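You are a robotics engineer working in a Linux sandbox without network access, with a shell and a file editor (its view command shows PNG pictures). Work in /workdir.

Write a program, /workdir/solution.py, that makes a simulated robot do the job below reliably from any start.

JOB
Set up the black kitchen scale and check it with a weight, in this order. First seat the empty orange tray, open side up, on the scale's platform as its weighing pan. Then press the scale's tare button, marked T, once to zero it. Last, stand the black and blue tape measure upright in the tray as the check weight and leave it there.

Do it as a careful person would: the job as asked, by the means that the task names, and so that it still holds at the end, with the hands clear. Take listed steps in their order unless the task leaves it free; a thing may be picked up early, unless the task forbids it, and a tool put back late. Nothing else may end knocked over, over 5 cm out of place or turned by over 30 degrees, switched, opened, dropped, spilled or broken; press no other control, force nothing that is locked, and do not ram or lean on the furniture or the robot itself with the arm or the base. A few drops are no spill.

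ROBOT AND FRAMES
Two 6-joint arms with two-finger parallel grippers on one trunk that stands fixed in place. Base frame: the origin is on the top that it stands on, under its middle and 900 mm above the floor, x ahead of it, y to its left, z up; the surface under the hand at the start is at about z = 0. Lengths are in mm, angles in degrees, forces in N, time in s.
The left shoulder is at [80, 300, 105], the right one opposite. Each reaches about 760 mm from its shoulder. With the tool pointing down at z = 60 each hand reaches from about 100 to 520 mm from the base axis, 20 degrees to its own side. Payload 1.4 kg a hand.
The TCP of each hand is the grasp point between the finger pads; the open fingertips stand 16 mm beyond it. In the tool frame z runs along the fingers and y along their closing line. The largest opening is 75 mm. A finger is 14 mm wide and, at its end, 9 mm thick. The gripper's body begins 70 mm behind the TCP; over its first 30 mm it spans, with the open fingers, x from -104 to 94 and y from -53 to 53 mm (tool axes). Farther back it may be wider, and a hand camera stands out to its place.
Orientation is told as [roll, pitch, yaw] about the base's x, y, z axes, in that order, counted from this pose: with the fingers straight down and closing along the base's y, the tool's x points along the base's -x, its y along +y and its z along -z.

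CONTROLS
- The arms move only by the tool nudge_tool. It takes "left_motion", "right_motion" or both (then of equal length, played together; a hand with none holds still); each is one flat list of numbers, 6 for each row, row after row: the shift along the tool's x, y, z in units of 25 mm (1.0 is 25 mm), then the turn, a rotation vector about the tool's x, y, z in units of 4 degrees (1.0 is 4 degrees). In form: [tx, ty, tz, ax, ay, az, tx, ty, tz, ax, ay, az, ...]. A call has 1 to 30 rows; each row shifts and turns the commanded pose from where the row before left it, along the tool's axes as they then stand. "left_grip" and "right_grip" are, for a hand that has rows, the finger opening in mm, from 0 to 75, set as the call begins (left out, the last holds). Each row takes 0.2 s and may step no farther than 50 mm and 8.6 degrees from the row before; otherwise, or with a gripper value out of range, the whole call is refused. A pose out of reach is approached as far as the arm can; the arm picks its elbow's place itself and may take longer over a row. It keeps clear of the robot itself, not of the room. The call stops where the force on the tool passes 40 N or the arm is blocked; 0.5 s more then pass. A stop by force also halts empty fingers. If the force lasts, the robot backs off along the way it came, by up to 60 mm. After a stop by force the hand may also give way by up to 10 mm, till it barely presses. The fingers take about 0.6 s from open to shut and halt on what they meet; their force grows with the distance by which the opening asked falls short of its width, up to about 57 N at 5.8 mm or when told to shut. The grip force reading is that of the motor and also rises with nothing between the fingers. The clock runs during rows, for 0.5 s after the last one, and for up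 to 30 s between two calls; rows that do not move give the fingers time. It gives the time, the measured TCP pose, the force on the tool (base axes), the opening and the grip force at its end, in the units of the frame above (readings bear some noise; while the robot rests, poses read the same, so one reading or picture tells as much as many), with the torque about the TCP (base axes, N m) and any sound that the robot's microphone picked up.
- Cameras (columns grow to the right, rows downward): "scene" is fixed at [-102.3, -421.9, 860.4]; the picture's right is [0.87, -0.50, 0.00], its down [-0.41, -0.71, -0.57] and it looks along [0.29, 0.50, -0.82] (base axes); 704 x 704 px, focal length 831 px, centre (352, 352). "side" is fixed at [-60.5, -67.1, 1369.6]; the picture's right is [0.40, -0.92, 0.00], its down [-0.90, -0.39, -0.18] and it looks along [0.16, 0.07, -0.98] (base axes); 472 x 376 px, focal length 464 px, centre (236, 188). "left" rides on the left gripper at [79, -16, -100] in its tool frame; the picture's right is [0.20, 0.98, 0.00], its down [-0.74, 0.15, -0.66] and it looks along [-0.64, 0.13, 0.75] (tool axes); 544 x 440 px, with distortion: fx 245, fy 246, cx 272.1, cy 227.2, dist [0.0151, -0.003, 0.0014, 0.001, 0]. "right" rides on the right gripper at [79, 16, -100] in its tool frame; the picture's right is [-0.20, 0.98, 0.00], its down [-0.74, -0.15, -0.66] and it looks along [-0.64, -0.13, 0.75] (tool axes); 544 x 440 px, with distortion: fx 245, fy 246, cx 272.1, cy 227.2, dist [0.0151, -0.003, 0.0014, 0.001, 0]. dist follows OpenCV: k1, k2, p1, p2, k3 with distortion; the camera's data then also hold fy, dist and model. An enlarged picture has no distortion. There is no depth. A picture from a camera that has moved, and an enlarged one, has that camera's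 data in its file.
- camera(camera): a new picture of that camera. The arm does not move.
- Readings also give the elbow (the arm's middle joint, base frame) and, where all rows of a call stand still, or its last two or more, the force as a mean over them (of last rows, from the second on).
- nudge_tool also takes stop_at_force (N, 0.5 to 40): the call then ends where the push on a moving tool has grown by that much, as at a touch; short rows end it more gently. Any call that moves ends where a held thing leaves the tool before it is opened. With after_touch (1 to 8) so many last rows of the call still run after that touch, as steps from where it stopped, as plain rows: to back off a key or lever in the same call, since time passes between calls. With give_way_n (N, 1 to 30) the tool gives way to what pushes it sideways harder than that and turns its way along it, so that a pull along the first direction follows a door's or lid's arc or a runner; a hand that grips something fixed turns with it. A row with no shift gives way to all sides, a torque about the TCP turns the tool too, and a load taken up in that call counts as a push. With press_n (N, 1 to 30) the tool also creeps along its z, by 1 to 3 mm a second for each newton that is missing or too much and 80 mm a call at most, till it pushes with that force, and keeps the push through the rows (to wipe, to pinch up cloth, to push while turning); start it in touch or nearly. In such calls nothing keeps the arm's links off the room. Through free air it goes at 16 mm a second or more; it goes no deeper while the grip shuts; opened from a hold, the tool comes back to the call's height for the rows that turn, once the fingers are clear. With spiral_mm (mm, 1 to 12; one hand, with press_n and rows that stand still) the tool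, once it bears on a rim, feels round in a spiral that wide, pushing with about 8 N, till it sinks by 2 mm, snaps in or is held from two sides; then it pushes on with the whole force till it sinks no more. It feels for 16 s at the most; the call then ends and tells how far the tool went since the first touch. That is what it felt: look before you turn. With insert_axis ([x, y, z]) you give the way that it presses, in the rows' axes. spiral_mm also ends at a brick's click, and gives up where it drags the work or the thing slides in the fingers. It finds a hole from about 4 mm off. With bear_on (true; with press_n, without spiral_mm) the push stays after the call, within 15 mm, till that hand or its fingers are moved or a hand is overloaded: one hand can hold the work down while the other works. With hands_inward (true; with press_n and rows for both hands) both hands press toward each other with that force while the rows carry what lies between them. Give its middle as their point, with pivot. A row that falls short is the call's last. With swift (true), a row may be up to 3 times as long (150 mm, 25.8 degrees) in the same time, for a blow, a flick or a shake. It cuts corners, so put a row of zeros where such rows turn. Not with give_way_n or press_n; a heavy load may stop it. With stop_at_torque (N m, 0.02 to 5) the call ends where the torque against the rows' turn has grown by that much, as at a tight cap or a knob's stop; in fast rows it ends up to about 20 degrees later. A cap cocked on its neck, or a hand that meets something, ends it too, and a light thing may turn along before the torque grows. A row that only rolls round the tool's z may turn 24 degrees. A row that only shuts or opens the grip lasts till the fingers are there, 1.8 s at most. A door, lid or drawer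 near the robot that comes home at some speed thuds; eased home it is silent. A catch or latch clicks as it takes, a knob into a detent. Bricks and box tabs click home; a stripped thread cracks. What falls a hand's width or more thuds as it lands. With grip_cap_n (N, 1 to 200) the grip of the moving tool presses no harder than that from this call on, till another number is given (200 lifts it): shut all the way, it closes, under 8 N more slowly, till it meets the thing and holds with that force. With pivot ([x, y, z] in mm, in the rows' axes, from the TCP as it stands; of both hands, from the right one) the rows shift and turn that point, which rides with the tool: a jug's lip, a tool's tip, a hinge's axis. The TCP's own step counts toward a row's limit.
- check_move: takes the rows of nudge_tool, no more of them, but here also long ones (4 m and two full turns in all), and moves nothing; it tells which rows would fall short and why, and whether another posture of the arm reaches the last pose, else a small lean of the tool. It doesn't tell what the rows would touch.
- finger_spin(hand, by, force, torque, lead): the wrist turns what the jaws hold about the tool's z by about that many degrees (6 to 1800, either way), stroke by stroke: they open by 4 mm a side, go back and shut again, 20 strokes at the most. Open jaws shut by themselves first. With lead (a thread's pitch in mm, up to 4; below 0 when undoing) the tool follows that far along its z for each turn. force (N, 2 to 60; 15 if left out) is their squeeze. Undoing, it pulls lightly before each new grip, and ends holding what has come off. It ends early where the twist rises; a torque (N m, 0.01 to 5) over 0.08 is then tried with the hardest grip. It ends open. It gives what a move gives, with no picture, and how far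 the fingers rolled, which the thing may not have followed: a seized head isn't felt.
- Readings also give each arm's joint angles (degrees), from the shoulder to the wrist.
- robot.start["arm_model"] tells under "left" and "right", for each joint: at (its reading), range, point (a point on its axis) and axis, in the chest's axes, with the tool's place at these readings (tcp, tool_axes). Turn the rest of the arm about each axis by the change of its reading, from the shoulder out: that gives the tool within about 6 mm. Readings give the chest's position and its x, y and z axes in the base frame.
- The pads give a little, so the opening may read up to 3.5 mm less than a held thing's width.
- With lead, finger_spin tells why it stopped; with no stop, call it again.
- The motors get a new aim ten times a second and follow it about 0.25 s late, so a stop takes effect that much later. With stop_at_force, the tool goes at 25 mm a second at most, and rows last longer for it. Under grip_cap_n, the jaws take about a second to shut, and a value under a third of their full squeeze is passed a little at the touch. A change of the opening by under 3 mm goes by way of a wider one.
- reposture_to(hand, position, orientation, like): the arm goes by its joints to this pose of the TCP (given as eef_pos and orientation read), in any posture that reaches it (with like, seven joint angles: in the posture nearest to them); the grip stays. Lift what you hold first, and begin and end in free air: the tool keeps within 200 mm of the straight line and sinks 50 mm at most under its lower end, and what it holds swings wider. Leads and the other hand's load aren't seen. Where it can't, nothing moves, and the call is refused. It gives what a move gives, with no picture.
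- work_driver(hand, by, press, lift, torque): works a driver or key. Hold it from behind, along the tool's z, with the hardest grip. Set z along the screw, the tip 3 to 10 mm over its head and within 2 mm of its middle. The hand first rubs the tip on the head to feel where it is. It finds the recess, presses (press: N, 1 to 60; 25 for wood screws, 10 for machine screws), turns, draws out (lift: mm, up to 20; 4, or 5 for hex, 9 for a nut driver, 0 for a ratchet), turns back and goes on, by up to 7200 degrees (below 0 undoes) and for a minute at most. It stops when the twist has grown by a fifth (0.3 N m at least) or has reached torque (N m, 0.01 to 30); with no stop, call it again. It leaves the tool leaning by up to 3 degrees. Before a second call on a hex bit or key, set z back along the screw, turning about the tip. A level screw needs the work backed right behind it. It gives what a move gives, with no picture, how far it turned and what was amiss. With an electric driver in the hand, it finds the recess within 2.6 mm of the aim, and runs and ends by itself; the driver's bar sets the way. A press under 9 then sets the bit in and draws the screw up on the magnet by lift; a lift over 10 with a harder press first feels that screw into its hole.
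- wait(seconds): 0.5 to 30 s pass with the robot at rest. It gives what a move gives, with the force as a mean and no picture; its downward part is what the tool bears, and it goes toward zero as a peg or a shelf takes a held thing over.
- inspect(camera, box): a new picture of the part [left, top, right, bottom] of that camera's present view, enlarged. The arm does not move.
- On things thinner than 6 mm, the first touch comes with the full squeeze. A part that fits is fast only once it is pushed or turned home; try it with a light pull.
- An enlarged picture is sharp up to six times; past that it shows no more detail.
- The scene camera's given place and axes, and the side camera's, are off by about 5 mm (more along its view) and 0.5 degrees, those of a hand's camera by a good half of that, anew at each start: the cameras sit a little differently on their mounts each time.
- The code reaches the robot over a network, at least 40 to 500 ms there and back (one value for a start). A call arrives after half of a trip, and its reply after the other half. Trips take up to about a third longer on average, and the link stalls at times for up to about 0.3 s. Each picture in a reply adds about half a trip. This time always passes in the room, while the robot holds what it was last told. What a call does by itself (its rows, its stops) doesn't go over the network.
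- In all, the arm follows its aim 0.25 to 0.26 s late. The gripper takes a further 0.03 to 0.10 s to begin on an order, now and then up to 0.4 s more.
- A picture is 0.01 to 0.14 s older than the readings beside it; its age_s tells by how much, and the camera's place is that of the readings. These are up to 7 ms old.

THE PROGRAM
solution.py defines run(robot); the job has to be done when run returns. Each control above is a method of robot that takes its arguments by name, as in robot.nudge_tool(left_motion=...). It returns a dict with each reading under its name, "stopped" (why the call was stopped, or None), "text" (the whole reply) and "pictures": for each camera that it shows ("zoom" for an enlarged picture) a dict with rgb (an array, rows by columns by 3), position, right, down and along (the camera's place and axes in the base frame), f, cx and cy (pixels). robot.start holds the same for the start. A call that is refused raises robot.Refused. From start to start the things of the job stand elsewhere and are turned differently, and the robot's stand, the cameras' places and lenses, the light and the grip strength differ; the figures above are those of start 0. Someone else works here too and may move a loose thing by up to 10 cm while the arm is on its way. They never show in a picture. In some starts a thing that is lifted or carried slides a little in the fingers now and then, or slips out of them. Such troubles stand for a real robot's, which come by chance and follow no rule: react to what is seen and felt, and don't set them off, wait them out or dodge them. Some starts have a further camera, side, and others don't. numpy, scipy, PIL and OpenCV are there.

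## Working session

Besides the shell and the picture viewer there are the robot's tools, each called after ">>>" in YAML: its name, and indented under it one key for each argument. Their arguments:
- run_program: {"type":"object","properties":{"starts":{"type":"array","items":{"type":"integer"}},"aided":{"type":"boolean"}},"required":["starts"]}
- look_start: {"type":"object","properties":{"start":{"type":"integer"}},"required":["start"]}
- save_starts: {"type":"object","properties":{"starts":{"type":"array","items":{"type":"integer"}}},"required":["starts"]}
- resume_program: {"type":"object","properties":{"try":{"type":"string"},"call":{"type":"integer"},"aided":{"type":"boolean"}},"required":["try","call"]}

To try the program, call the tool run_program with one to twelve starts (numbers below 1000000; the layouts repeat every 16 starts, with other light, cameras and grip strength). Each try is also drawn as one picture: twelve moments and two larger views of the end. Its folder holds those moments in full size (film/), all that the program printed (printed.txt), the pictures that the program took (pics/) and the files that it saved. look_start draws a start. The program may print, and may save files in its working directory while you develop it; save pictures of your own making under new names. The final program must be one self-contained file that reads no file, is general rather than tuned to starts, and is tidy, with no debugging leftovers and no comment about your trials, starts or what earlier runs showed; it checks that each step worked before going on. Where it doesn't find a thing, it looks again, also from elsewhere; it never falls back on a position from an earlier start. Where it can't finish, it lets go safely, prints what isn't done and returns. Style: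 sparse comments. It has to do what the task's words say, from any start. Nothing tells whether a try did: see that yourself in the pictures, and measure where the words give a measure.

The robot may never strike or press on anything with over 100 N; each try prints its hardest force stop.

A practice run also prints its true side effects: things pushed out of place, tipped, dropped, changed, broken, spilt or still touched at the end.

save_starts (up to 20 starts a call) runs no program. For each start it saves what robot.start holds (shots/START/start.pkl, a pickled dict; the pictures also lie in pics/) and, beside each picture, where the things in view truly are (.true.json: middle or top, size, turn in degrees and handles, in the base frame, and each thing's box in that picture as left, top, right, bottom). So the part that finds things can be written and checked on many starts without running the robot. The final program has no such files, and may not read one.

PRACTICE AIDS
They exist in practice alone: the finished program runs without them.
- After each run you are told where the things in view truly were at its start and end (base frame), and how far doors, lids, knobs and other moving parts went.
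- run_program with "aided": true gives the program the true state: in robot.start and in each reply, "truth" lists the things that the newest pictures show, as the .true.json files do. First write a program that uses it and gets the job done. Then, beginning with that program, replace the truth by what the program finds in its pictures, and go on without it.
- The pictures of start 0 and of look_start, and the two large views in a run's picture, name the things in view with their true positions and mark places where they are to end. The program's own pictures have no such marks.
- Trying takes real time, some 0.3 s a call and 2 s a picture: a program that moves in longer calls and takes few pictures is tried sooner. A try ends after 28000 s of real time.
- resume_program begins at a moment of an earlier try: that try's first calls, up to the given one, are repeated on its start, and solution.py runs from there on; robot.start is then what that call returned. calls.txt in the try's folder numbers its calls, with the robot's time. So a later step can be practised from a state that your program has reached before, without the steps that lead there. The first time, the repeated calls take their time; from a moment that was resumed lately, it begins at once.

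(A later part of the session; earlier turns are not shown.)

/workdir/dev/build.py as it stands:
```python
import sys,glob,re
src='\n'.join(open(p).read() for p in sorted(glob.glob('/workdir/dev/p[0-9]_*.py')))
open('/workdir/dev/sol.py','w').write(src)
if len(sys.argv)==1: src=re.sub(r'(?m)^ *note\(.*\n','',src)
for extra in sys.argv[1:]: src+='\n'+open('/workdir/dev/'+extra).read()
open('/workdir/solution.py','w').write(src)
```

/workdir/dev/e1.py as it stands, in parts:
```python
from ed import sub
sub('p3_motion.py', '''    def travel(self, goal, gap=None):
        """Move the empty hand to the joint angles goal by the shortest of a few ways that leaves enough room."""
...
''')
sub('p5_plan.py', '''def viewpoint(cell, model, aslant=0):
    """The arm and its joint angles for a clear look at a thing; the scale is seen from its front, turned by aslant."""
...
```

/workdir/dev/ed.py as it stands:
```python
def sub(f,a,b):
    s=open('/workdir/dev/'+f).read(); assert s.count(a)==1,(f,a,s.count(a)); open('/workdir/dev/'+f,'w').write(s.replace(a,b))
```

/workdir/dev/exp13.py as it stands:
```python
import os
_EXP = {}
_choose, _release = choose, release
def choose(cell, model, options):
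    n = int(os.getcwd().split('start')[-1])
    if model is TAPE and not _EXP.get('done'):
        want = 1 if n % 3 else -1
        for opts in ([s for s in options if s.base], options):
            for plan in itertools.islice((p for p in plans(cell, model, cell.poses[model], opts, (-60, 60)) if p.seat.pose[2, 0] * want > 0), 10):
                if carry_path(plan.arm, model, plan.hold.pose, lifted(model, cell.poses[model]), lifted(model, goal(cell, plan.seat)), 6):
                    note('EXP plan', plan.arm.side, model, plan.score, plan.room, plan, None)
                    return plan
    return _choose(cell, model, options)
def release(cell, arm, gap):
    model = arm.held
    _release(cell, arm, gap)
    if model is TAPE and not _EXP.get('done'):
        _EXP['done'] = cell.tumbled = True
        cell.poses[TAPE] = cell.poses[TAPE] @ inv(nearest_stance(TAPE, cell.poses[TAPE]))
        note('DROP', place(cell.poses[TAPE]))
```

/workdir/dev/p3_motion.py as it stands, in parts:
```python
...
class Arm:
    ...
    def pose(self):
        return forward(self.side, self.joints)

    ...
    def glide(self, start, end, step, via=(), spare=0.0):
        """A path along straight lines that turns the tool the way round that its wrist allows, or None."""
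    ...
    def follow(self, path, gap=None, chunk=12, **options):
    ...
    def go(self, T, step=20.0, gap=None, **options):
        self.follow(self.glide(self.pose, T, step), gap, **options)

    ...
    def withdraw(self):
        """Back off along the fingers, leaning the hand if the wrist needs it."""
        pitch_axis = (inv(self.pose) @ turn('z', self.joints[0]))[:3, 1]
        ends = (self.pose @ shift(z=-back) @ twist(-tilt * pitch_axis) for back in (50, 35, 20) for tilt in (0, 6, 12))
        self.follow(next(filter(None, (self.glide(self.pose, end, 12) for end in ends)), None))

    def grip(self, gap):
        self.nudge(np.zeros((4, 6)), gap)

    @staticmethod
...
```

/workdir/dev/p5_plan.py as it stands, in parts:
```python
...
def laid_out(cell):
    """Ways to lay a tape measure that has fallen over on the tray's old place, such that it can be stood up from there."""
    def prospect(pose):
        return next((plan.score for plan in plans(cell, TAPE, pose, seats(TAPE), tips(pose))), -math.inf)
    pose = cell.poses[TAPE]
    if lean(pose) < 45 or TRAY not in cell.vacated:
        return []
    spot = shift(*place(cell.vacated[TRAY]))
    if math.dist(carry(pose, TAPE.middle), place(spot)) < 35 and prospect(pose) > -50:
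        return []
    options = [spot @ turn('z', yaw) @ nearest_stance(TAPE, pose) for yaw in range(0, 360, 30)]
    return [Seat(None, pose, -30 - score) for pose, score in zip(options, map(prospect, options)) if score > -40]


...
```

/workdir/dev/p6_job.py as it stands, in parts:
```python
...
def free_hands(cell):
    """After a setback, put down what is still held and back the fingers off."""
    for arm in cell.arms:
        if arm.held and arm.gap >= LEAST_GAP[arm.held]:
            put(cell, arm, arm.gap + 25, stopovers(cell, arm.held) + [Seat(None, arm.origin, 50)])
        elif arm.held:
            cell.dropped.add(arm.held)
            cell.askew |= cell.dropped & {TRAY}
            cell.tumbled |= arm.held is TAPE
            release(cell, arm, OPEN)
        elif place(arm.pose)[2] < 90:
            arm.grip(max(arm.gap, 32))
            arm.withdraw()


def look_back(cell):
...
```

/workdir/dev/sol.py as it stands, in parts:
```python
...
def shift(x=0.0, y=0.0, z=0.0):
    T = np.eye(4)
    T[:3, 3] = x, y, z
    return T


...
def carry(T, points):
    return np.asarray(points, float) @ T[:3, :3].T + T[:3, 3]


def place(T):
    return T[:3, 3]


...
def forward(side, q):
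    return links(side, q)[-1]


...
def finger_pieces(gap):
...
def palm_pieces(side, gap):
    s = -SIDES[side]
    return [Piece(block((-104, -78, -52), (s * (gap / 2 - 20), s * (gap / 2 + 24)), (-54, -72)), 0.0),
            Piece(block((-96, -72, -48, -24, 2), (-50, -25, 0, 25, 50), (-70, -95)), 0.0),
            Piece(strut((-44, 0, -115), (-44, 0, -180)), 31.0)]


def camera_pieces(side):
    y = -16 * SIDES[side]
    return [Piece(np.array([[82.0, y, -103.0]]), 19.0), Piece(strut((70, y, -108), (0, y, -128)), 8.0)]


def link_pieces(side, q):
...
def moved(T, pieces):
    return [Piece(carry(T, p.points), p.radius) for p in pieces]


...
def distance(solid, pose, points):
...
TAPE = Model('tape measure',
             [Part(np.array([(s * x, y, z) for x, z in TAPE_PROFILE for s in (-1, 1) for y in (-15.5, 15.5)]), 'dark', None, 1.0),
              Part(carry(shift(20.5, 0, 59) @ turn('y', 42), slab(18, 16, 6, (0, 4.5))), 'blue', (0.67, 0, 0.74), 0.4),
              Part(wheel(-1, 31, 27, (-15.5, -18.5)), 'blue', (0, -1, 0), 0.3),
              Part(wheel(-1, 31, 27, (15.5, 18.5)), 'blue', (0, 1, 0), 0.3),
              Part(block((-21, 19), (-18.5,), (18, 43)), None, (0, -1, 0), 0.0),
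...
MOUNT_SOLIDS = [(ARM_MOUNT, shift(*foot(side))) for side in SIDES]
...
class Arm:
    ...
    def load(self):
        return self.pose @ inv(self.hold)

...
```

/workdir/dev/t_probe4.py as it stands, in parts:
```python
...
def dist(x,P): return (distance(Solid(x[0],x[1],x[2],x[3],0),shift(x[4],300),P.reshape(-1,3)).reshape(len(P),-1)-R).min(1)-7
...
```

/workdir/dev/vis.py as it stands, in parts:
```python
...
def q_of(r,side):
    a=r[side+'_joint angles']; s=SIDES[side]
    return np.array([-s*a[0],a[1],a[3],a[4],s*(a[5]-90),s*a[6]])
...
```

```bash
cd /workdir/runs; for s in 480 481 482 487; do echo == $s; awk '/EXP plan|DROP/{f=1} f' 044_start$s/notes.txt | grep -v "jar\|glue\|mount\|bearing\|fixed\| scale \| tray [0-9]" | sed -E 's/true .*(measure .*)/   T \1/' | grep -v "true " | cut -c1-170 | awk 'NR<75'; done 2>&1 | cut -c1-170 | head -150
```

```text
== 480
[45] EXP plan right tape measure -93.11 0.53 hold [ 0.  0. 52.] yaw 180 tilt -10 gap 54.0 seat [  7.2 -26.8  31.8] 105 60
[52]       T measure [60, -126, 33] 47 1
[52] hand right tape measure 0.89 sup 0.95 len 188/58 at [  58.9 -125.8    0. ] yaw 46.3 lean 0.1
[52] EXP plan right tape measure -62.86 8.99 hold [-0.  -6.2 33.9] yaw -90 tilt -10 gap 75.0 seat [ -0.  -27.7  17. ] -0 60
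[57]       T measure [60, -126, 33] 47 1
[57] hand right tape measure 0.19 sup 0.99 len 176/57 at [  58.9 -125.7   -0. ] yaw 46.5 lean 0.0
[59]       T measure [60, -126, 33] 47 1
[59] hand right tape measure 0.12 sup 1.00 len 179/57 at [  58.6 -125.6   -0. ] yaw 46.5 lean 0.0
[61]       T measure [60, -126, 33] 47 1
[61] hand right tape measure 0.20 sup 1.00 len 183/55 at [  58.4 -125.7   -0. ] yaw 46.1 lean 0.0
[63] ! None ["right hand out of reach, approached as far as the arm can: row 2 (row 2: the arm would meet the robot's body; short by 5.0 mm and 0.0 degrees)"]
[63] SETBACK the right hand fell short
[68]       T measure [60, -126, 33] 47 1
[68] hand right tape measure 0.13 sup 0.88 len 200/0 at [  58.3 -125.8    0. ] yaw 49.4 lean 0.0
[68] state ['the tape measure does not stand in the tray'] [4.7 4.2 0.1]
[68] EXP plan right tape measure -90.53 14.08 hold [-0.   8.2 33.8] yaw -90 tilt -15 gap 75.0 seat [ -0.  -27.7  17. ] -0 60
[71]       T measure [60, -126, 33] 47 1
[71] hand right tape measure 0.41 sup 1.00 len 176/57 at [  58.4 -125.9   -0. ] yaw 48.7 lean 0.0
[74]       T measure [60, -126, 33] 47 1
[74] hand right tape measure 0.18 sup 1.00 len 172/55 at [  58.3 -125.8   -0. ] yaw 48.3 lean 0.0
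[76]       T measure [60, -126, 33] 47 1
[76] hand right tape measure 0.46 sup 0.98 len 177/55 at [  57.6 -125.7   -0. ] yaw 48.0 lean 0.0
[79] ! None ["right hand out of reach, approached as far as the arm can: row 4 (row 4: the arm would meet the robot's body; short by 5.0 mm and 0.0 degrees)"]
[79] SETBACK the fingers did not get round the tape measure
[84]       T measure [60, -126, 33] 47 1
[84] hand right tape measure 0.52 sup 0.95 len 205/0 at [  59.1 -125.     0. ] yaw 48.6 lean 0.1
[84] state ['the tape measure does not stand in the tray'] [4.7 4.2 0.1]
[84] EXP plan right tape measure -128.68 8.49 hold [-0.  -6.2 33.9] yaw -90 tilt -10 gap 75.0 seat [ -0.  -27.7  17. ] -0 60
[87]       T measure [60, -126, 33] 47 1
[87] hand right tape measure 0.17 sup 0.99 len 176/57 at [  59.3 -125.    -0. ] yaw 48.3 lean 0.0
[89]       T measure [60, -126, 33] 47 1
[89] hand right tape measure 0.16 sup 1.00 len 183/57 at [  58.9 -124.9   -0. ] yaw 48.1 lean 0.0
[91]       T measure [60, -126, 33] 47 1
[91] hand right tape measure 0.29 sup 1.00 len 187/55 at [  58.3 -125.1   -0. ] yaw 47.9 lean 0.0
[94] ! None ["right hand out of reach, approached as far as the arm can: row 1 (row 1: the arm would meet the robot's body; short by 5.0 mm and 0.0 degrees)"]
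[94] SETBACK the right hand fell short
[99]       T measure [60, -126, 33] 47 1
[99] hand right tape measure 0.25 sup 0.94 len 206/0 at [  60.1 -124.5    0. ] yaw 48.9 lean 0.1
[99] state ['the tape measure does not stand in the tray'] [4.7 4.2 0.1]
[99] EXP plan right tape measure -155.68 15.51 hold [-0.   8.2 33.8] yaw -90 tilt -15 gap 75.0 seat [ -0.  -27.7  17. ] -0 60
[102]       T measure [60, -126, 33] 47 1
[102] hand right tape measure 0.12 sup 1.00 len 179/57 at [  60.2 -124.5   -0. ] yaw 48.6 lean 0.0
[104]       T measure [60, -126, 33] 47 1
[104] hand right tape measure 0.13 sup 1.00 len 177/55 at [  59.9 -124.5   -0. ] yaw 48.4 lean 0.0
[106]       T measure [60, -126, 33] 47 1
[106] hand right tape measure 0.38 sup 0.97 len 177/55 at [  59.5 -124.2   -0. ] yaw 48.1 lean 0.0
[108] ! None ["right hand out of reach, approached as far as the arm can: row 4 (row 4: the arm would meet the robot's body; short by 5.0 mm and 0.0 degrees)"]
[108] SETBACK the fingers did not get round the tape measure
[113]       T measure [60, -126, 33] 47 1
[113] hand right tape measure 0.57 sup 0.94 len 202/0 at [  60.5 -124.     0. ] yaw 49.4 lean 0.1
[113] state ['the tape measure does not stand in the tray'] [4.7 4.2 0.1]
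[113] EXP plan right tape measure -187.83 11.33 hold [-0.  -6.2 33.9] yaw -90 tilt -10 gap 75.0 seat [ -0.  -27.7  17. ] -0 60
[116]       T measure [60, -126, 33] 47 1
[116] hand right tape measure 0.14 sup 1.00 len 181/57 at [  60.7 -124.2   -0. ] yaw 49.1 lean 0.0
[118]       T measure [60, -126, 33] 47 1
[118] hand right tape measure 0.30 sup 1.00 len 172/57 at [  60.1 -124.3   -0. ] yaw 49.0 lean 0.0
[121]       T measure [60, -126, 33] 47 1
[121] hand right tape measure 0.28 sup 1.00 len 181/55 at [  59.7 -124.2   -0. ] yaw 48.6 lean 0.0
[123] ! None ["right hand out of reach, approached as far as the arm can: row 5 (row 5: the arm would meet the robot's body; short by 5.0 mm and 0.0 degrees)"]
[123] SETBACK the fingers did not get round the tape measure
[128]       T measure [60, -126, 33] 47 1
[128] hand right tape measure 0.35 sup 0.95 len 204/0 at [  61.2 -123.7    0. ] yaw 49.6 lean 0.1
[128] state ['the tape measure does not stand in the tray'] [4.7 4.2 0.1]
[128] plan left tape measure 34.60 25.00 hold [ 0.  0. 42.] yaw 180 tilt 25 gap 68.0 seat [0. 0. 3.] 75 0
[134]       T measure [60, -126, 33] 47 1
[134] hand left tape measure 3.99 sup 0.94 len 215/58 at [  60.9 -122.9    0.1] yaw 49.0 lean 0.1
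[136]       T measure [60, -126, 33] 47 1
[136] hand left tape measure 1.00 sup 0.92 len 212/58 at [  59.9 -122.6    0. ] yaw 48.7 lean 0.1
[139] gripped 31.70 [ 0.9  2.2 42.6]
[142] ! stopped in row 6 (left hand): the held thing left the tool; the commanded pose is now the measured one []
[142] SETBACK the tape measure slipped out of the fingers
[144] DROP [239.7  38.9   0. ]
[146]       T measure [167, 18, 33] 79 1
[146] hand left tape measure 9.98 sup 0.88 len 194/62 at [175.6  22.9  -0. ] yaw 80.7 lean 0.0
== 481
[54] EXP plan right tape measure -30.66 20.17 hold [ 0.  0. 42.] yaw 0 tilt -10 gap 68.0 seat [ 7.2 26.8 31.8] 75 60
[59]       T measure [82, -82, 33] -35 1
[59] hand right tape measure 0.49 sup 0.99 len 159/49 at [ 82.3 -82.7   0. ] yaw -36.4 lean 0.0
[62]       T measure [82, -82, 33] -35 1
[62] hand right tape measure 0.48 sup 0.98 len 179/47 at [ 82.5 -82.1   0. ] yaw -36.7 lean 0.0
[65] gripped 31.50 [ 0.4 -0.8 43. ]
[66] SETBACK the tape measure slipped out of the fingers
[68] DROP [ 81.2 -81.5   0. ]
[71]       T measure [85, -80, 33] -36 1
[71] hand right tape measure 1.37 sup 0.94 len 150/178 at [ 85.7 -77.9  -0.1] yaw -38.0 lean 0.0
[71] state ['the tape measure does not stand in the tray'] [3.5 2.1 0.1]
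[71] plan right tape measure 33.60 25.00 hold [ 0.  0. 42.] yaw 180 tilt 35 gap 68.0 seat [0. 0. 3.] -75 0
[73]       T measure [85, -80, 33] -36 1
[73] hand right tape measure 0.91 sup 0.88 len 120/58 at [ 85.8 -77.8   0. ] yaw -36.8 lean 0.1
[75]       T measure [85, -80, 33] -36 1
[75] hand right tape measure 0.31 sup 0.85 len 109/58 at [ 85.6 -77.7   0. ] yaw -36.5 lean 0.1
[78] gripped 31.60 [-0.5  1.4 42.5]
[84]       T measure [489, 17, 107] -165 0
[87] set down [ 3.3  2.  10.5] [3.6, 3.4, 5.1]
[91]       T measure [499, 22, 55] -165 1
[91] hand right tape measure 0.05 sup 0.80 len 151/58 at [501.7  19.8  21. ] yaw -167.1 lean 0.0
[91] state [] [4.9 2.5 0.1]
[93]       T measure [499, 22, 55] -165 1
[93] hand right tape measure 2.86 sup 0.90 len 172/142 at [502.3  21.1  21. ] yaw -166.9 lean 0.1
[93] stance right tape measure 257.90 sup 0.89 len 156/134 at [503.2  23.5  21. ] yaw -167.0 lean 0.1
[93] stance right tape measure 169.95 sup 0.76 len 151/73 at [502.8  21.9  21. ] yaw 15.5 lean 0.1
[93] stance right tape measure 115.35 sup 0.65 len 136/40 at [469.6   7.1  60.9] yaw 13.4 lean 101.0
[93] stance right tape measure 53.72 sup 0.43 len 89/37 at [527.4  16.4  60.9] yaw -167.4 lean 101.0
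[93] stance right tape measure 102.67 sup 0.63 len 96/67 at [531.6  26.3  60.9] yaw 14.6 lean 101.0
[93] stance right tape measure 145.96 sup 0.72 len 126/77 at [469.8   5.9  60.9] yaw -164.0 lean 101.0
[93] state [] [4.9 2.5 0.1]
[96]       T measure [499, 22, 55] -165 1
[97]       T measure [499, 22, 55] -165 1
[98]       T measure [499, 22, 55] -165 1
[99]       T measure [499, 22, 55] -165 1
[100]       T measure [499, 22, 55] -165 1
[101]       T measure [499, 22, 55] -165 1
[102]       T measure [499, 22, 55] -165 1
[103]       T measure [499, 22, 55] -165 1
== 482
[52] EXP plan left tape measure -53.96 8.70 hold [ 0.  0. 52.] yaw 0 tilt -10 gap 54.0 seat [19.6 19.6 31.8] 45 60
[56]       T measure [102, 60, 33] 151 1
[56] hand left tape measure 1.33 sup 0.99 len 194/49 at [102.6  62.2   0. ] yaw 151.6 lean 0.0
[58]       T measure [102, 60, 33] 151 1
[58] hand left tape measure 0.15 sup 0.98 len 191/47 at [102.7  62.4   0. ] yaw 152.0 lean 0.0
[60] gripped 31.70 [ 0.1  0.  51.9]
[78]       T measure [504, 21, 141] -45 57
[83] set down [ 4.6 -1.9  4.6] [0.0, 0.5, 1.9]
[85] DROP [488.6  38.6  21. ]
[87]       T measure [484, 42, 56] 136 101
[87] hand left tape measure 0.27 sup 0.65 len 97/117 at [489.   44.2  21. ] yaw -48.5 lean 0.0
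[87] state [] [0.5 3.2 0.1]
[89]       T measure [484, 42, 56] 136 101
[89] hand left tape measure 0.92 sup 0.77 len 137/156 at [488.1  44.4  21. ] yaw -48.4 lean 0.0
[89] stance left tape measure 223.60 sup 0.77 len 136/156 at [486.6  44.7  21.1] yaw -47.9 lean 0.1
[89] stance left tape measure 163.89 sup 0.65 len 107/144 at [485.5  45.4  21.1] yaw 130.2 lean 0.1
[89] stance left tape measure 422.66 sup 0.98 len 224/208 at [510.3  20.5  60.9] yaw 129.9 lean 101.0
[89] stance left tape measure 141.92 sup 0.59 len 89/150 at [467.   67.6  60.9] yaw -49.9 lean 101.0
[89] stance left tape measure 136.93 sup 0.59 len 73/158 at [465.2  67.1  60.9] yaw 130.7 lean 101.0
[89] stance left tape measure 235.84 sup 0.78 len 156/146 at [505.   20.1  60.9] yaw -48.0 lean 101.0
[89] state ['the tape measure does not stand in the tray'] [0.5 3.2 0.1]
[89] plan left tape measure 33.67 11.58 hold [10.3  0.  35.8] yaw 0 tilt -70 gap 68.0 seat [266.6  74.7  39.9] -150 101
[91]       T measure [484, 42, 56] 136 101
[91] hand left tape measure 2.26 sup 0.90 len 202/60 at [509.8  21.6  61. ] yaw 130.4 lean 101.0
[94]       T measure [484, 42, 56] 136 101
[94] hand left tape measure 0.62 sup 0.86 len 183/58 at [509.   21.5  60.9] yaw 131.0 lean 101.1
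[97] gripped 31.80 [11.9  0.9 35.8]
[98] ! stopped in row 6 (left hand): the held thing left the tool; the commanded pose is now the measured one []
[98] SETBACK the tape measure slipped out of the fingers
[102]       T measure [483, 56, 56] 133 101
[102] hand left tape measure 1.26 sup 0.96 len 187/169 at [506.2  32.2  60.8] yaw 126.6 lean 100.9
[102] state ['the tape measure does not stand in the tray'] [-0.6  4.   0.1]
[102] plan left tape measure 29.58 9.13 hold [10.3  0.  35.8] yaw 0 tilt -70 gap 68.0 seat [266.6  74.7  39.9] -150 101
[104]       T measure [483, 56, 56] 133 101
```

```bash
cd /workdir/runs; cat > ../dev/after2.sh <<'E'
#!/bin/bash
# after2.sh RUN from to : notes in a call range, tape lines only
awk -F'[][]' -v a=$2 -v b=$3 '$2>=a && $2<=b' /workdir/runs/$1/notes.txt | grep -v "jar\|glue\|mount\|bearing\|fixed\| scale \|hand [a-z]* tray" | sed -E 's/true .*(measure .*)/   T \1/' | grep -v "true " | awk '{k=$0; sub(/^\[[0-9]+\]/,"",k); if (k!=p) print; if (k ~ /T measure/) p=k}' | cut -c1-190
E
chmod +x ../dev/after2.sh; ../dev/after2.sh 044_start482 104 200; echo; ../dev/after2.sh 044_start487 40 125
```

```text
[104]       T measure [483, 56, 56] 133 101
[104] hand left tape measure 2.63 sup 0.91 len 201/58 at [505.9  33.2  61. ] yaw 127.0 lean 101.0
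[106] hand left tape measure 0.29 sup 0.88 len 189/58 at [505.4  33.4  60.9] yaw 127.6 lean 101.0
[109] gripped 31.90 [10.5  1.4 35.1]
[117] set down [0.5 0.4 2.9] [0.5, -3.6, 2.9]
[122]       T measure [245, 64, 34] -145 101
[122] hand left tape measure 0.71 sup 0.88 len 167/143 at [273.7  77.8  39.8] yaw -148.5 lean 100.9
[122] state ['the tape measure does not stand in the tray'] [-0.6  4.   0.1]
[122] plan left tape measure -18.70 4.00 hold [10.3  0.  35.8] yaw 180 tilt 70 gap 68.0 seat [-8.6 -4.9 12.9] -150 18
[125] hand left tape measure 1.28 sup 0.97 len 205/51 at [273.   77.6  39.9] yaw -148.9 lean 101.0
[127] hand left tape measure 0.10 sup 0.89 len 208/27 at [273.4  77.9  39.9] yaw -149.1 lean 101.0
[129] gripped 31.70 [11.1 -0.8 35.1]
[142]       T measure [486, 19, 121] 120 18
[148] set down [ 4.9 -2.8  0.2] [0.9, 0.1, 2.4]
[153]       T measure [500, 23, 55] 122 1
[153] hand left tape measure 0.48 sup 0.97 len 195/167 at [505.2  25.2  21. ] yaw 120.0 lean 0.1
[153] state [] [0.5 4.2 0.1]
[155] hand left tape measure 0.57 sup 0.98 len 218/177 at [505.7  25.2  21. ] yaw 120.2 lean 0.1
[155] stance left tape measure 385.11 sup 0.97 len 222/173 at [506.3  25.3  21. ] yaw 120.1 lean 0.2
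[155] stance left tape measure 277.12 sup 0.86 len 193/130 at [507.3  24.8  21.1] yaw -58.1 lean 0.2
[155] stance left tape measure 197.72 sup 0.71 len 140/139 at [487.   51.3  61. ] yaw -57.3 lean 101.0
[155] stance left tape measure 145.82 sup 0.59 len 92/155 at [519.6  -2.7  60.9] yaw 117.9 lean 101.0
[155] stance left tape measure 170.32 sup 0.67 len 117/137 at [518.3  -1.8  60.9] yaw -59.6 lean 101.0
[155] stance left tape measure 279.41 sup 0.84 len 183/149 at [488.6  51.1  60.9] yaw 121.3 lean 101.0
[155] state [] [0.5 4.2 0.1]

[41]       T measure [-10, -550, 33] 166 1
[43] above [-0.4  1.5  0.3]
[44] ! None ['heard: click']
[44] pressed True [ 399.6 -467.1   65.3] ['a touch in row 8; it went on from row 12']
[48] digits [1]
[48] state ['the tape measure does not stand in the tray'] [0.6 7.  0.1]
[48] EXP plan right tape measure -25.66 25.00 hold [ 0.  0. 42.] yaw 0 tilt -10 gap 68.0 seat [13.9 24.  31.8] 60 60
[52] hand right tape measure 3.43 sup 0.99 len 200/51 at [  -5.  -536.9    0. ] yaw 165.4 lean 0.0
[55] hand right tape measure 0.11 sup 0.96 len 186/47 at [  -4.8 -537.    -0. ] yaw 165.0 lean 0.0
[57] gripped 31.60 [-0.5  0.  41.4]
[75]       T measure [504, -398, 133] -29 61
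[77]       T measure [498, -427, 126] -31 60
[83] set down [ 4.2 -2.2  2.9] [0.9, 0.3, 2.4]
[85] DROP [ 485.8 -398.8   21. ]
[87]       T measure [475, -414, 56] 154 101
[87] hand right tape measure 0.68 sup 0.66 len 119/0 at [ 498.2 -398.7   21.1] yaw -28.7 lean 0.0
[87] state [] [-3.9  7.3  0.2]
[89] hand right tape measure 6.81 sup 0.72 len 122/146 at [ 495.3 -397.9   21. ] yaw -28.9 lean 0.0
[89] stance right tape measure 204.30 sup 0.74 len 131/145 at [ 490.8 -398.1   21.1] yaw -27.4 lean 0.0
[89] stance right tape measure 166.19 sup 0.66 len 115/135 at [ 488.3 -398.3   21.1] yaw 151.6 lean 0.0
[89] stance right tape measure 354.38 sup 0.90 len 209/184 at [ 520.9 -412.4   60.9] yaw 150.0 lean 101.0
[89] stance right tape measure 136.97 sup 0.57 len 104/136 at [ 467.  -381.5   60.9] yaw -30.7 lean 101.0
[89] stance right tape measure 130.19 sup 0.57 len 82/146 at [ 467.2 -381.7   60.9] yaw 147.1 lean 101.0
[89] stance right tape measure 238.58 sup 0.78 len 171/137 at [ 518.4 -414.2   60.9] yaw -27.7 lean 101.0
[89] state ['the tape measure does not stand in the tray'] [-3.9  7.3  0.2]
[89] plan right tape measure 56.56 21.88 hold [10.3  0.  35.8] yaw 0 tilt -70 gap 68.0 seat [ 242.3 -339.2   39.9] -150 101
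[91] hand right tape measure 1.73 sup 0.88 len 144/60 at [ 520.6 -411.9   60.9] yaw 150.4 lean 101.0
[93] hand right tape measure 0.93 sup 0.87 len 191/58 at [ 519.4 -411.6   61. ] yaw 150.7 lean 101.1
[96] gripped 31.60 [11.7  0.1 37.6]
[103] set down [-0.5  0.8  0.4] [-0.3, -0.2, 7.9]
[108]       T measure [203, -359, 34] -148 101
[108] hand right tape measure 0.60 sup 0.94 len 191/170 at [ 252.5 -340.6   39.9] yaw -148.4 lean 101.0
[108] state ['the tape measure does not stand in the tray'] [-3.9  7.3  0.2]
[108] plan right tape measure 57.49 25.00 hold [10.3  0.  35.8] yaw 0 tilt -70 gap 68.0 seat [ 242.3 -339.2   39.9] -150 101
[110] hand right tape measure 3.81 sup 0.97 len 220/60 at [ 251.  -340.8   40. ] yaw -148.5 lean 101.0
[112] hand right tape measure 0.57 sup 0.93 len 204/58 at [ 250.4 -340.1   39.9] yaw -148.6 lean 101.0
[115] gripped 31.80 [10.2  0.6 34.9]
[122] set down [ 1.3 -0.1  0.2] [-1.1, 0.5, 10.9]
```

```bash
cd /workdir/runs; ../dev/after2.sh 044_start487 122 200 | cut -c1-230; grep -n "!" 044_start487/notes.txt | cut -c1-260 | head -5;  grep -n "ring\|hand right \(scale\|tray\)" 044_start487/notes.txt | cut -c1-160 | head -30
```

```text
[122] set down [ 1.3 -0.1  0.2] [-1.1, 0.5, 10.9]
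[127]       T measure [198, -358, 34] -148 101
[127] hand right tape measure 0.74 sup 0.87 len 133/113 at [ 257.3 -337.3   39.9] yaw -147.1 lean 101.0
[127] state ['the tape measure does not stand in the tray'] [-3.9  7.3  0.2]
[127] plan right tape measure 56.89 23.00 hold [10.3  0.  35.8] yaw 0 tilt -70 gap 68.0 seat [ 242.3 -339.2   39.9] -150 101
[129] hand right tape measure 3.75 sup 0.96 len 218/60 at [ 255.3 -337.9   40. ] yaw -147.4 lean 101.0
[132] hand right tape measure 0.87 sup 0.94 len 207/58 at [ 253.9 -337.4   39.9] yaw -147.5 lean 101.0
[135] gripped 31.40 [10.5  0.9 38.1]
[142] set down [-0.3  1.5 -1. ] [-2.2, -0.3, 15.1]
[144] ! None ["right hand out of reach, approached as far as the arm can: row 1 (row 1: the arm would meet the robot's body; short by 7.0 mm and 1.0 degrees)"]
[144] SETBACK the right hand fell short
[146] ! None ["right hand out of reach, approached as far as the arm can: row 1 (row 1: the arm would meet the robot's body; short by 8.0 mm and 0.0 degrees)"]
[146] SETBACK the right hand fell short
[148] ! None ["right hand out of reach, approached as far as the arm can: row 1 (row 1: the arm would meet the robot's body; short by 10.0 mm and 0.0 degrees)"]
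[148] SETBACK the right hand fell short
[150] ! None ["right hand out of reach, approached as far as the arm can: row 1 (row 1: the arm would meet the robot's body; short by 10.0 mm and 0.0 degrees)"]
[150] SETBACK the right hand fell short
[152] ! None ["right hand out of reach, approached as far as the arm can: row 1 (row 1: the arm would meet the robot's body; short by 10.0 mm and 0.0 degrees)"]
[152] SETBACK the right hand fell short
[154] ! None ["right hand out of reach, approached as far as the arm can: row 1 (row 1: the arm would meet the robot's body; short by 10.0 mm and 0.0 degrees)"]
[154] SETBACK the right hand fell short
[156] ! None ["right hand out of reach, approached as far as the arm can: row 1 (row 1: the arm would meet the robot's body; short by 10.0 mm and 0.0 degrees)"]
[156] SETBACK the right hand fell short
[158] ! None ["right hand out of reach, approached as far as the arm can: row 1 (row 1: the arm would meet the robot's body; short by 11.0 mm and 0.0 degrees)"]
[158] SETBACK the right hand fell short
[160] ! None ["right hand out of reach, approached as far as the arm can: row 1 (row 1: the arm would meet the robot's body; short by 9.0 mm and 0.0 degrees)"]
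[160] SETBACK the right hand fell short
58:[44] ! None ['heard: click']
130:[144] ! None ["right hand out of reach, approached as far as the arm can: row 1 (row 1: the arm would meet the robot's body; short by 7.0 mm and 1.0 degrees)"]
132:[146] ! None ["right hand out of reach, approached as far as the arm can: row 1 (row 1: the arm would meet the robot's body; short by 8.0 mm and 0.0 degrees)"]
134:[148] ! None ["right hand out of reach, approached as far as the arm can: row 1 (row 1: the arm would meet the robot's body; short by 10.0 mm and 0.0 degrees)"]
136:[150] ! None ["right hand out of reach, approached as far as the arm can: row 1 (row 1: the arm would meet the robot's body; short by 10.0 mm and 0.0 degrees)"]
4:[4] ring scene ring 0 sup 0.00 len 0/0 at [ -8. -26.   0.] yaw 0.0 lean 0.0
20:[12] ring side ring 0 sup 0.98 len 216/0 at [0.3 4.4 0. ] yaw 3.8 lean 0.0
27:[16] hand right scale 2.56 sup 0.93 len 615/176 at [ 485.8 -414.     0. ] yaw 0.6 lean 0.2
32:[18] hand right tray 2.23 sup 1.00 len 429/0 at [ 215.2 -354.2    0. ] yaw 4.2 lean 0.2
35:[21] hand right tray 0.67 sup 0.99 len 374/0 at [ 215.  -354.9    0. ] yaw 4.3 lean 0.1
42:[30] hand right scale 0.56 sup 0.82 len 166/110 at [ 485.3 -413.9    0. ] yaw 0.7 lean 0.0
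45:[39] hand right scale 0.36 sup 0.97 len 441/176 at [ 485.4 -413.7    0. ] yaw 0.5 lean 0.0
46:[39] hand right tray 0.86 sup 0.98 len 403/0 at [ 499.3 -407.6   18.1] yaw -89.5 lean 0.1
50:[41] hand right scale 0.38 sup 0.96 len 415/160 at [ 485.7 -413.4   -0. ] yaw -0.1 lean 0.1
51:[41] hand right tray 0.68 sup 0.98 len 345/0 at [ 500.4 -407.3   18. ] yaw -89.7 lean 0.1
54:[43] hand right scale 0.13 sup 0.96 len 417/160 at [ 485.4 -413.8   -0. ] yaw -0.1 lean 0.0
55:[43] hand right tray 1.03 sup 0.93 len 316/0 at [ 501.4 -406.6   18. ] yaw -89.8 lean 0.1
61:[47] hand right scale 0.32 sup 0.95 len 402/176 at [ 485.1 -414.2   -0. ] yaw 0.5 lean 0.0
62:[47] hand right tray 1.98 sup 1.00 len 394/0 at [ 500.1 -407.1   18.1] yaw -89.6 lean 0.1
74:[75] hand right tray 3.13 sup 0.99 len 281/0 at [ 500.7 -407.7   18. ] yaw -89.2 lean 0.0
76:[77] hand right tray 0.11 sup 1.00 len 265/0 at [ 500.6 -407.5   18. ] yaw -88.9 lean 0.0
80:[87] hand right scale 0.22 sup 0.93 len 422/176 at [ 484.9 -414.    -0. ] yaw 1.0 lean 0.0
81:[87] hand right tray 13.80 sup 1.00 len 396/0 at [ 495.3 -406.6   18.2] yaw -89.0 lean 0.1
```

```bash
cd /workdir/dev; cat > t_487.py <<'E'
from t_plan import *
L=pickle.load(open('../runs/044_start487/log.pkl','rb'))
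for i in (122,123,124,141,142,143,144,146,150,158,160,161,162):
    if i>len(L): break
    n,k,r=L[i-1]
    if 'right_joint angles' not in r: continue
    q=q_of(r,'right'); T=forward('right',q); g=r['right_finger_gap']
    parts=finger_pieces(g)+palm_pieces('right',g)+camera_pieces('right'); arm=link_pieces('right',q)
    names=['f1','f2','carr','palm','motor','cam','camarm']
    out=[]
    for nm,p in zip(names+['wrist'],moved(T,parts)+arm[4:]):
        d=[(cdist(p.points,a.points).min()-p.radius-a.radius) for a in arm[:2]]+[distance(*MOUNT_SOLIDS[1],p.points).min()-p.radius]
        out.append(f'{nm} '+'/'.join(f'{x:.0f}' for x in d))
    print(i,n,q,place(T),'gap',g,'|',' '.join(out))
E
python3 t_487.py; cat t_probe4.py | head -50; ls ../runs/044_start487/film | head -20
```

```text
122 nudge_tool [-39.1 -35.2 147.3  58.4  25.5  64.3] [ 190.  -359.5   43.1] gap 31.8 | f1 76/82/81 f2 27/33/60 carr 67/73/114 palm 17/23/67 motor 57/63/109 cam 26/32/27 camarm 31/37/48 wrist 67/71/131
123 nudge_tool [-39.1 -35.3 147.3  58.5  25.5  64.3] [ 189.7 -359.3   43.3] gap 67.7 | f1 92/98/88 f2 14/20/53 carr 59/65/107 palm 17/23/67 motor 57/63/109 cam 25/31/27 camarm 31/37/48 wrist 66/71/131
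124 nudge_tool [-49.7 -36.7 138.8  73.8  27.5  76.1] [ 168.  -367.2   82.6] gap 67.7 | f1 85/91/84 f2 6/12/53 carr 56/62/122 palm 18/24/95 motor 68/74/133 cam 38/44/66 camarm 48/54/87 wrist 90/87/162
141 nudge_tool [-40.6 -37.6 147.8  60.5  23.8  63.5] [ 178.4 -360.6   43.8] gap 31.4 | f1 66/72/71 f2 18/24/52 carr 60/66/107 palm 10/16/64 motor 50/56/105 cam 21/27/31 camarm 25/31/52 wrist 62/66/130
142 nudge_tool [-40.9 -37.1 148.1  60.3  24.1  63.6] [ 177.8 -359.8   41.7] gap 31.4 | f1 66/72/69 f2 18/24/51 carr 60/66/106 palm 9/15/62 motor 49/55/103 cam 21/27/29 camarm 25/31/50 wrist 61/65/128
143 nudge_tool [-40.8 -37.2 147.9  60.4  24.1  63.5] [ 178.4 -360.    42.8] gap 67.7 | f1 83/89/77 f2 5/11/45 carr 53/59/101 palm 10/16/63 motor 50/56/104 cam 21/27/30 camarm 25/31/51 wrist 62/66/129
144 nudge_tool [-40.8 -37.2 147.9  60.4  24.1  63.5] [ 178.4 -360.    42.8] gap 67.7 | f1 83/89/77 f2 5/11/45 carr 53/59/101 palm 10/16/63 motor 50/56/104 cam 21/27/30 camarm 25/31/51 wrist 62/66/129
146 nudge_tool [-41.1 -37.3 147.8  60.7  24.1  63.7] [ 177.6 -360.3   43.4] gap 67.7 | f1 83/89/76 f2 5/11/45 carr 53/59/101 palm 10/16/64 motor 50/56/104 cam 21/27/31 camarm 25/31/51 wrist 62/66/129
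150 nudge_tool [-41.1 -37.3 147.8  60.7  24.1  63.7] [ 177.6 -360.3   43.4] gap 67.7 | f1 83/89/76 f2 5/11/45 carr 53/59/101 palm 10/16/64 motor 50/56/104 cam 21/27/31 camarm 25/31/51 wrist 62/66/129
158 nudge_tool [-41.2 -37.3 147.7  60.8  24.1  63.7] [ 177.6 -360.5   43.8] gap 67.7 | f1 83/89/77 f2 5/11/45 carr 53/59/102 palm 10/16/64 motor 50/56/105 cam 21/27/31 camarm 25/31/52 wrist 62/66/129
160 nudge_tool [-41.2 -37.3 147.7  60.8  24.1  63.7] [ 177.6 -360.5   43.8] gap 67.7 | f1 83/89/77 f2 5/11/45 carr 53/59/102 palm 10/16/64 motor 50/56/105 cam 21/27/31 camarm 25/31/52 wrist 62/66/129
161 nudge_tool [-45.4 -32.1 120.1  79.7  13.5  39.5] [ 167.2 -392.2  153.2] gap 67.7 | f1 99/105/108 f2 61/67/110 carr 131/133/198 palm 94/87/173 motor 138/130/205 cam 70/44/155 camarm 88/62/175 wrist 164/137/239
162 nudge_tool [-58.9 -14.6  95.6  87.7  -4.1   0.1] [ 147.8 -468.8  214.2] gap 67.7 | f1 151/150/169 f2 144/146/169 carr 225/207/257 palm 189/155/240 motor 222/172/271 cam 140/58/227 camarm 162/81/246 wrist 248/166/307
from t_probe2 import *
from scipy.optimize import differential_evolution
def hand(side,q):
    p,r=spheres(moved(forward(side,q),finger_pieces(75)+palm_pieces(side,75)+camera_pieces(side))); p=p.copy(); p[:,1]=np.abs(p[:,1]); return p,r
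T=[(s,qs,f,terms(s,qs[f]) if f<19 else None) for s,qs,f,w in D]
ok=[hand(s,qs[f-1]) for s,qs,f,t in T]; badT=[(s,qs[f],t) for s,qs,f,t in T if t]
other=np.array([min(t['foot']-8,t['pole']-8,t['upper']-3,t['lpole']-8,t['other']-8) for s,q,t in badT])
bad=[hand(s,q) for s,q,t in badT]
OKp=np.array([p for p,r in ok]);Bp=np.array([p for p,r in bad]);R=ok[0][1]
def dist(x,P): return (distance(Solid(x[0],x[1],x[2],x[3],0),shift(x[4],300),P.reshape(-1,3)).reshape(len(P),-1)-R).min(1)-7
def cost(x): return np.clip(-dist(x,OKp),0,10).sum()+2*np.clip(np.minimum(dist(x,Bp),other),0,10).sum()
r=differential_evolution(cost,[(50,140),(150,260),(0,25),(20,80),(45,75)],seed=0,maxiter=25,popsize=8,polish=False);print(r.x,r.fun)
for x in (r.x,(80,210,0,50,60),(76,204,0,52,60)):
    a=dist(x,OKp);b=np.minimum(dist(x,Bp),other);print(x,'ok',np.percentile(a,[0,1,3,10]).round(1),'bad',np.sort(b)[-14:].round(1))
b=np.minimum(dist(r.x,Bp),other)
for i in np.argsort(-b)[:8]:
    s,q,t=badT[i];P=forward(s,q);print(s[0],place(P).round(),f'{heading(P@DOWN):.0f} {180-lean(P):.0f}',q.round(),{k:round(v) for k,v in t.items() if v<35})
00_0s.png
01_12s.png
02_42s.png
03_58s.png
04_77s.png
05_97s.png
06_150s.png
07_178s.png
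08_216s.png
09_264s.png
10_318s.png
11_355s.png
```

```bash
cd /workdir/dev; cat > e.py <<'E'
from ed import sub
sub('p3_motion.py', '''        """Back off along the fingers, leaning the hand if the wrist needs it."""''', '''        """Back off along the fingers, leaning the hand if the wrist needs it, or else straight up."""''')
sub('p3_motion.py', """        self.follow(next(filter(None, (self.glide(self.pose, end, 12) for end in ends)), None))
""", """        try:
            self.follow(next(filter(None, (self.glide(self.pose, end, 12) for end in ends)), None))
        except Setback:
            self.go(shift(z=45) @ self.pose, 12)
""")
sub('p6_job.py', """            arm.grip(max(arm.gap, 32))
            arm.withdraw()
""", """            arm.grip(max(arm.gap, 32))
            with suppress(Setback):
                arm.withdraw()
""")
sub('p5_plan.py', "math.dist(carry(pose, TAPE.middle), place(spot)) < 35", "math.dist(carry(pose, TAPE.middle)[:2], place(spot)[:2]) < 30")
sub('exp13.py', "if p.seat.pose[2, 0] * want > 0", "if p.seat.pose[2, 0] * want > 0.5")
E
python3 e.py; python3 build.py hook.py exp13.py
```

```text
(no output)
```

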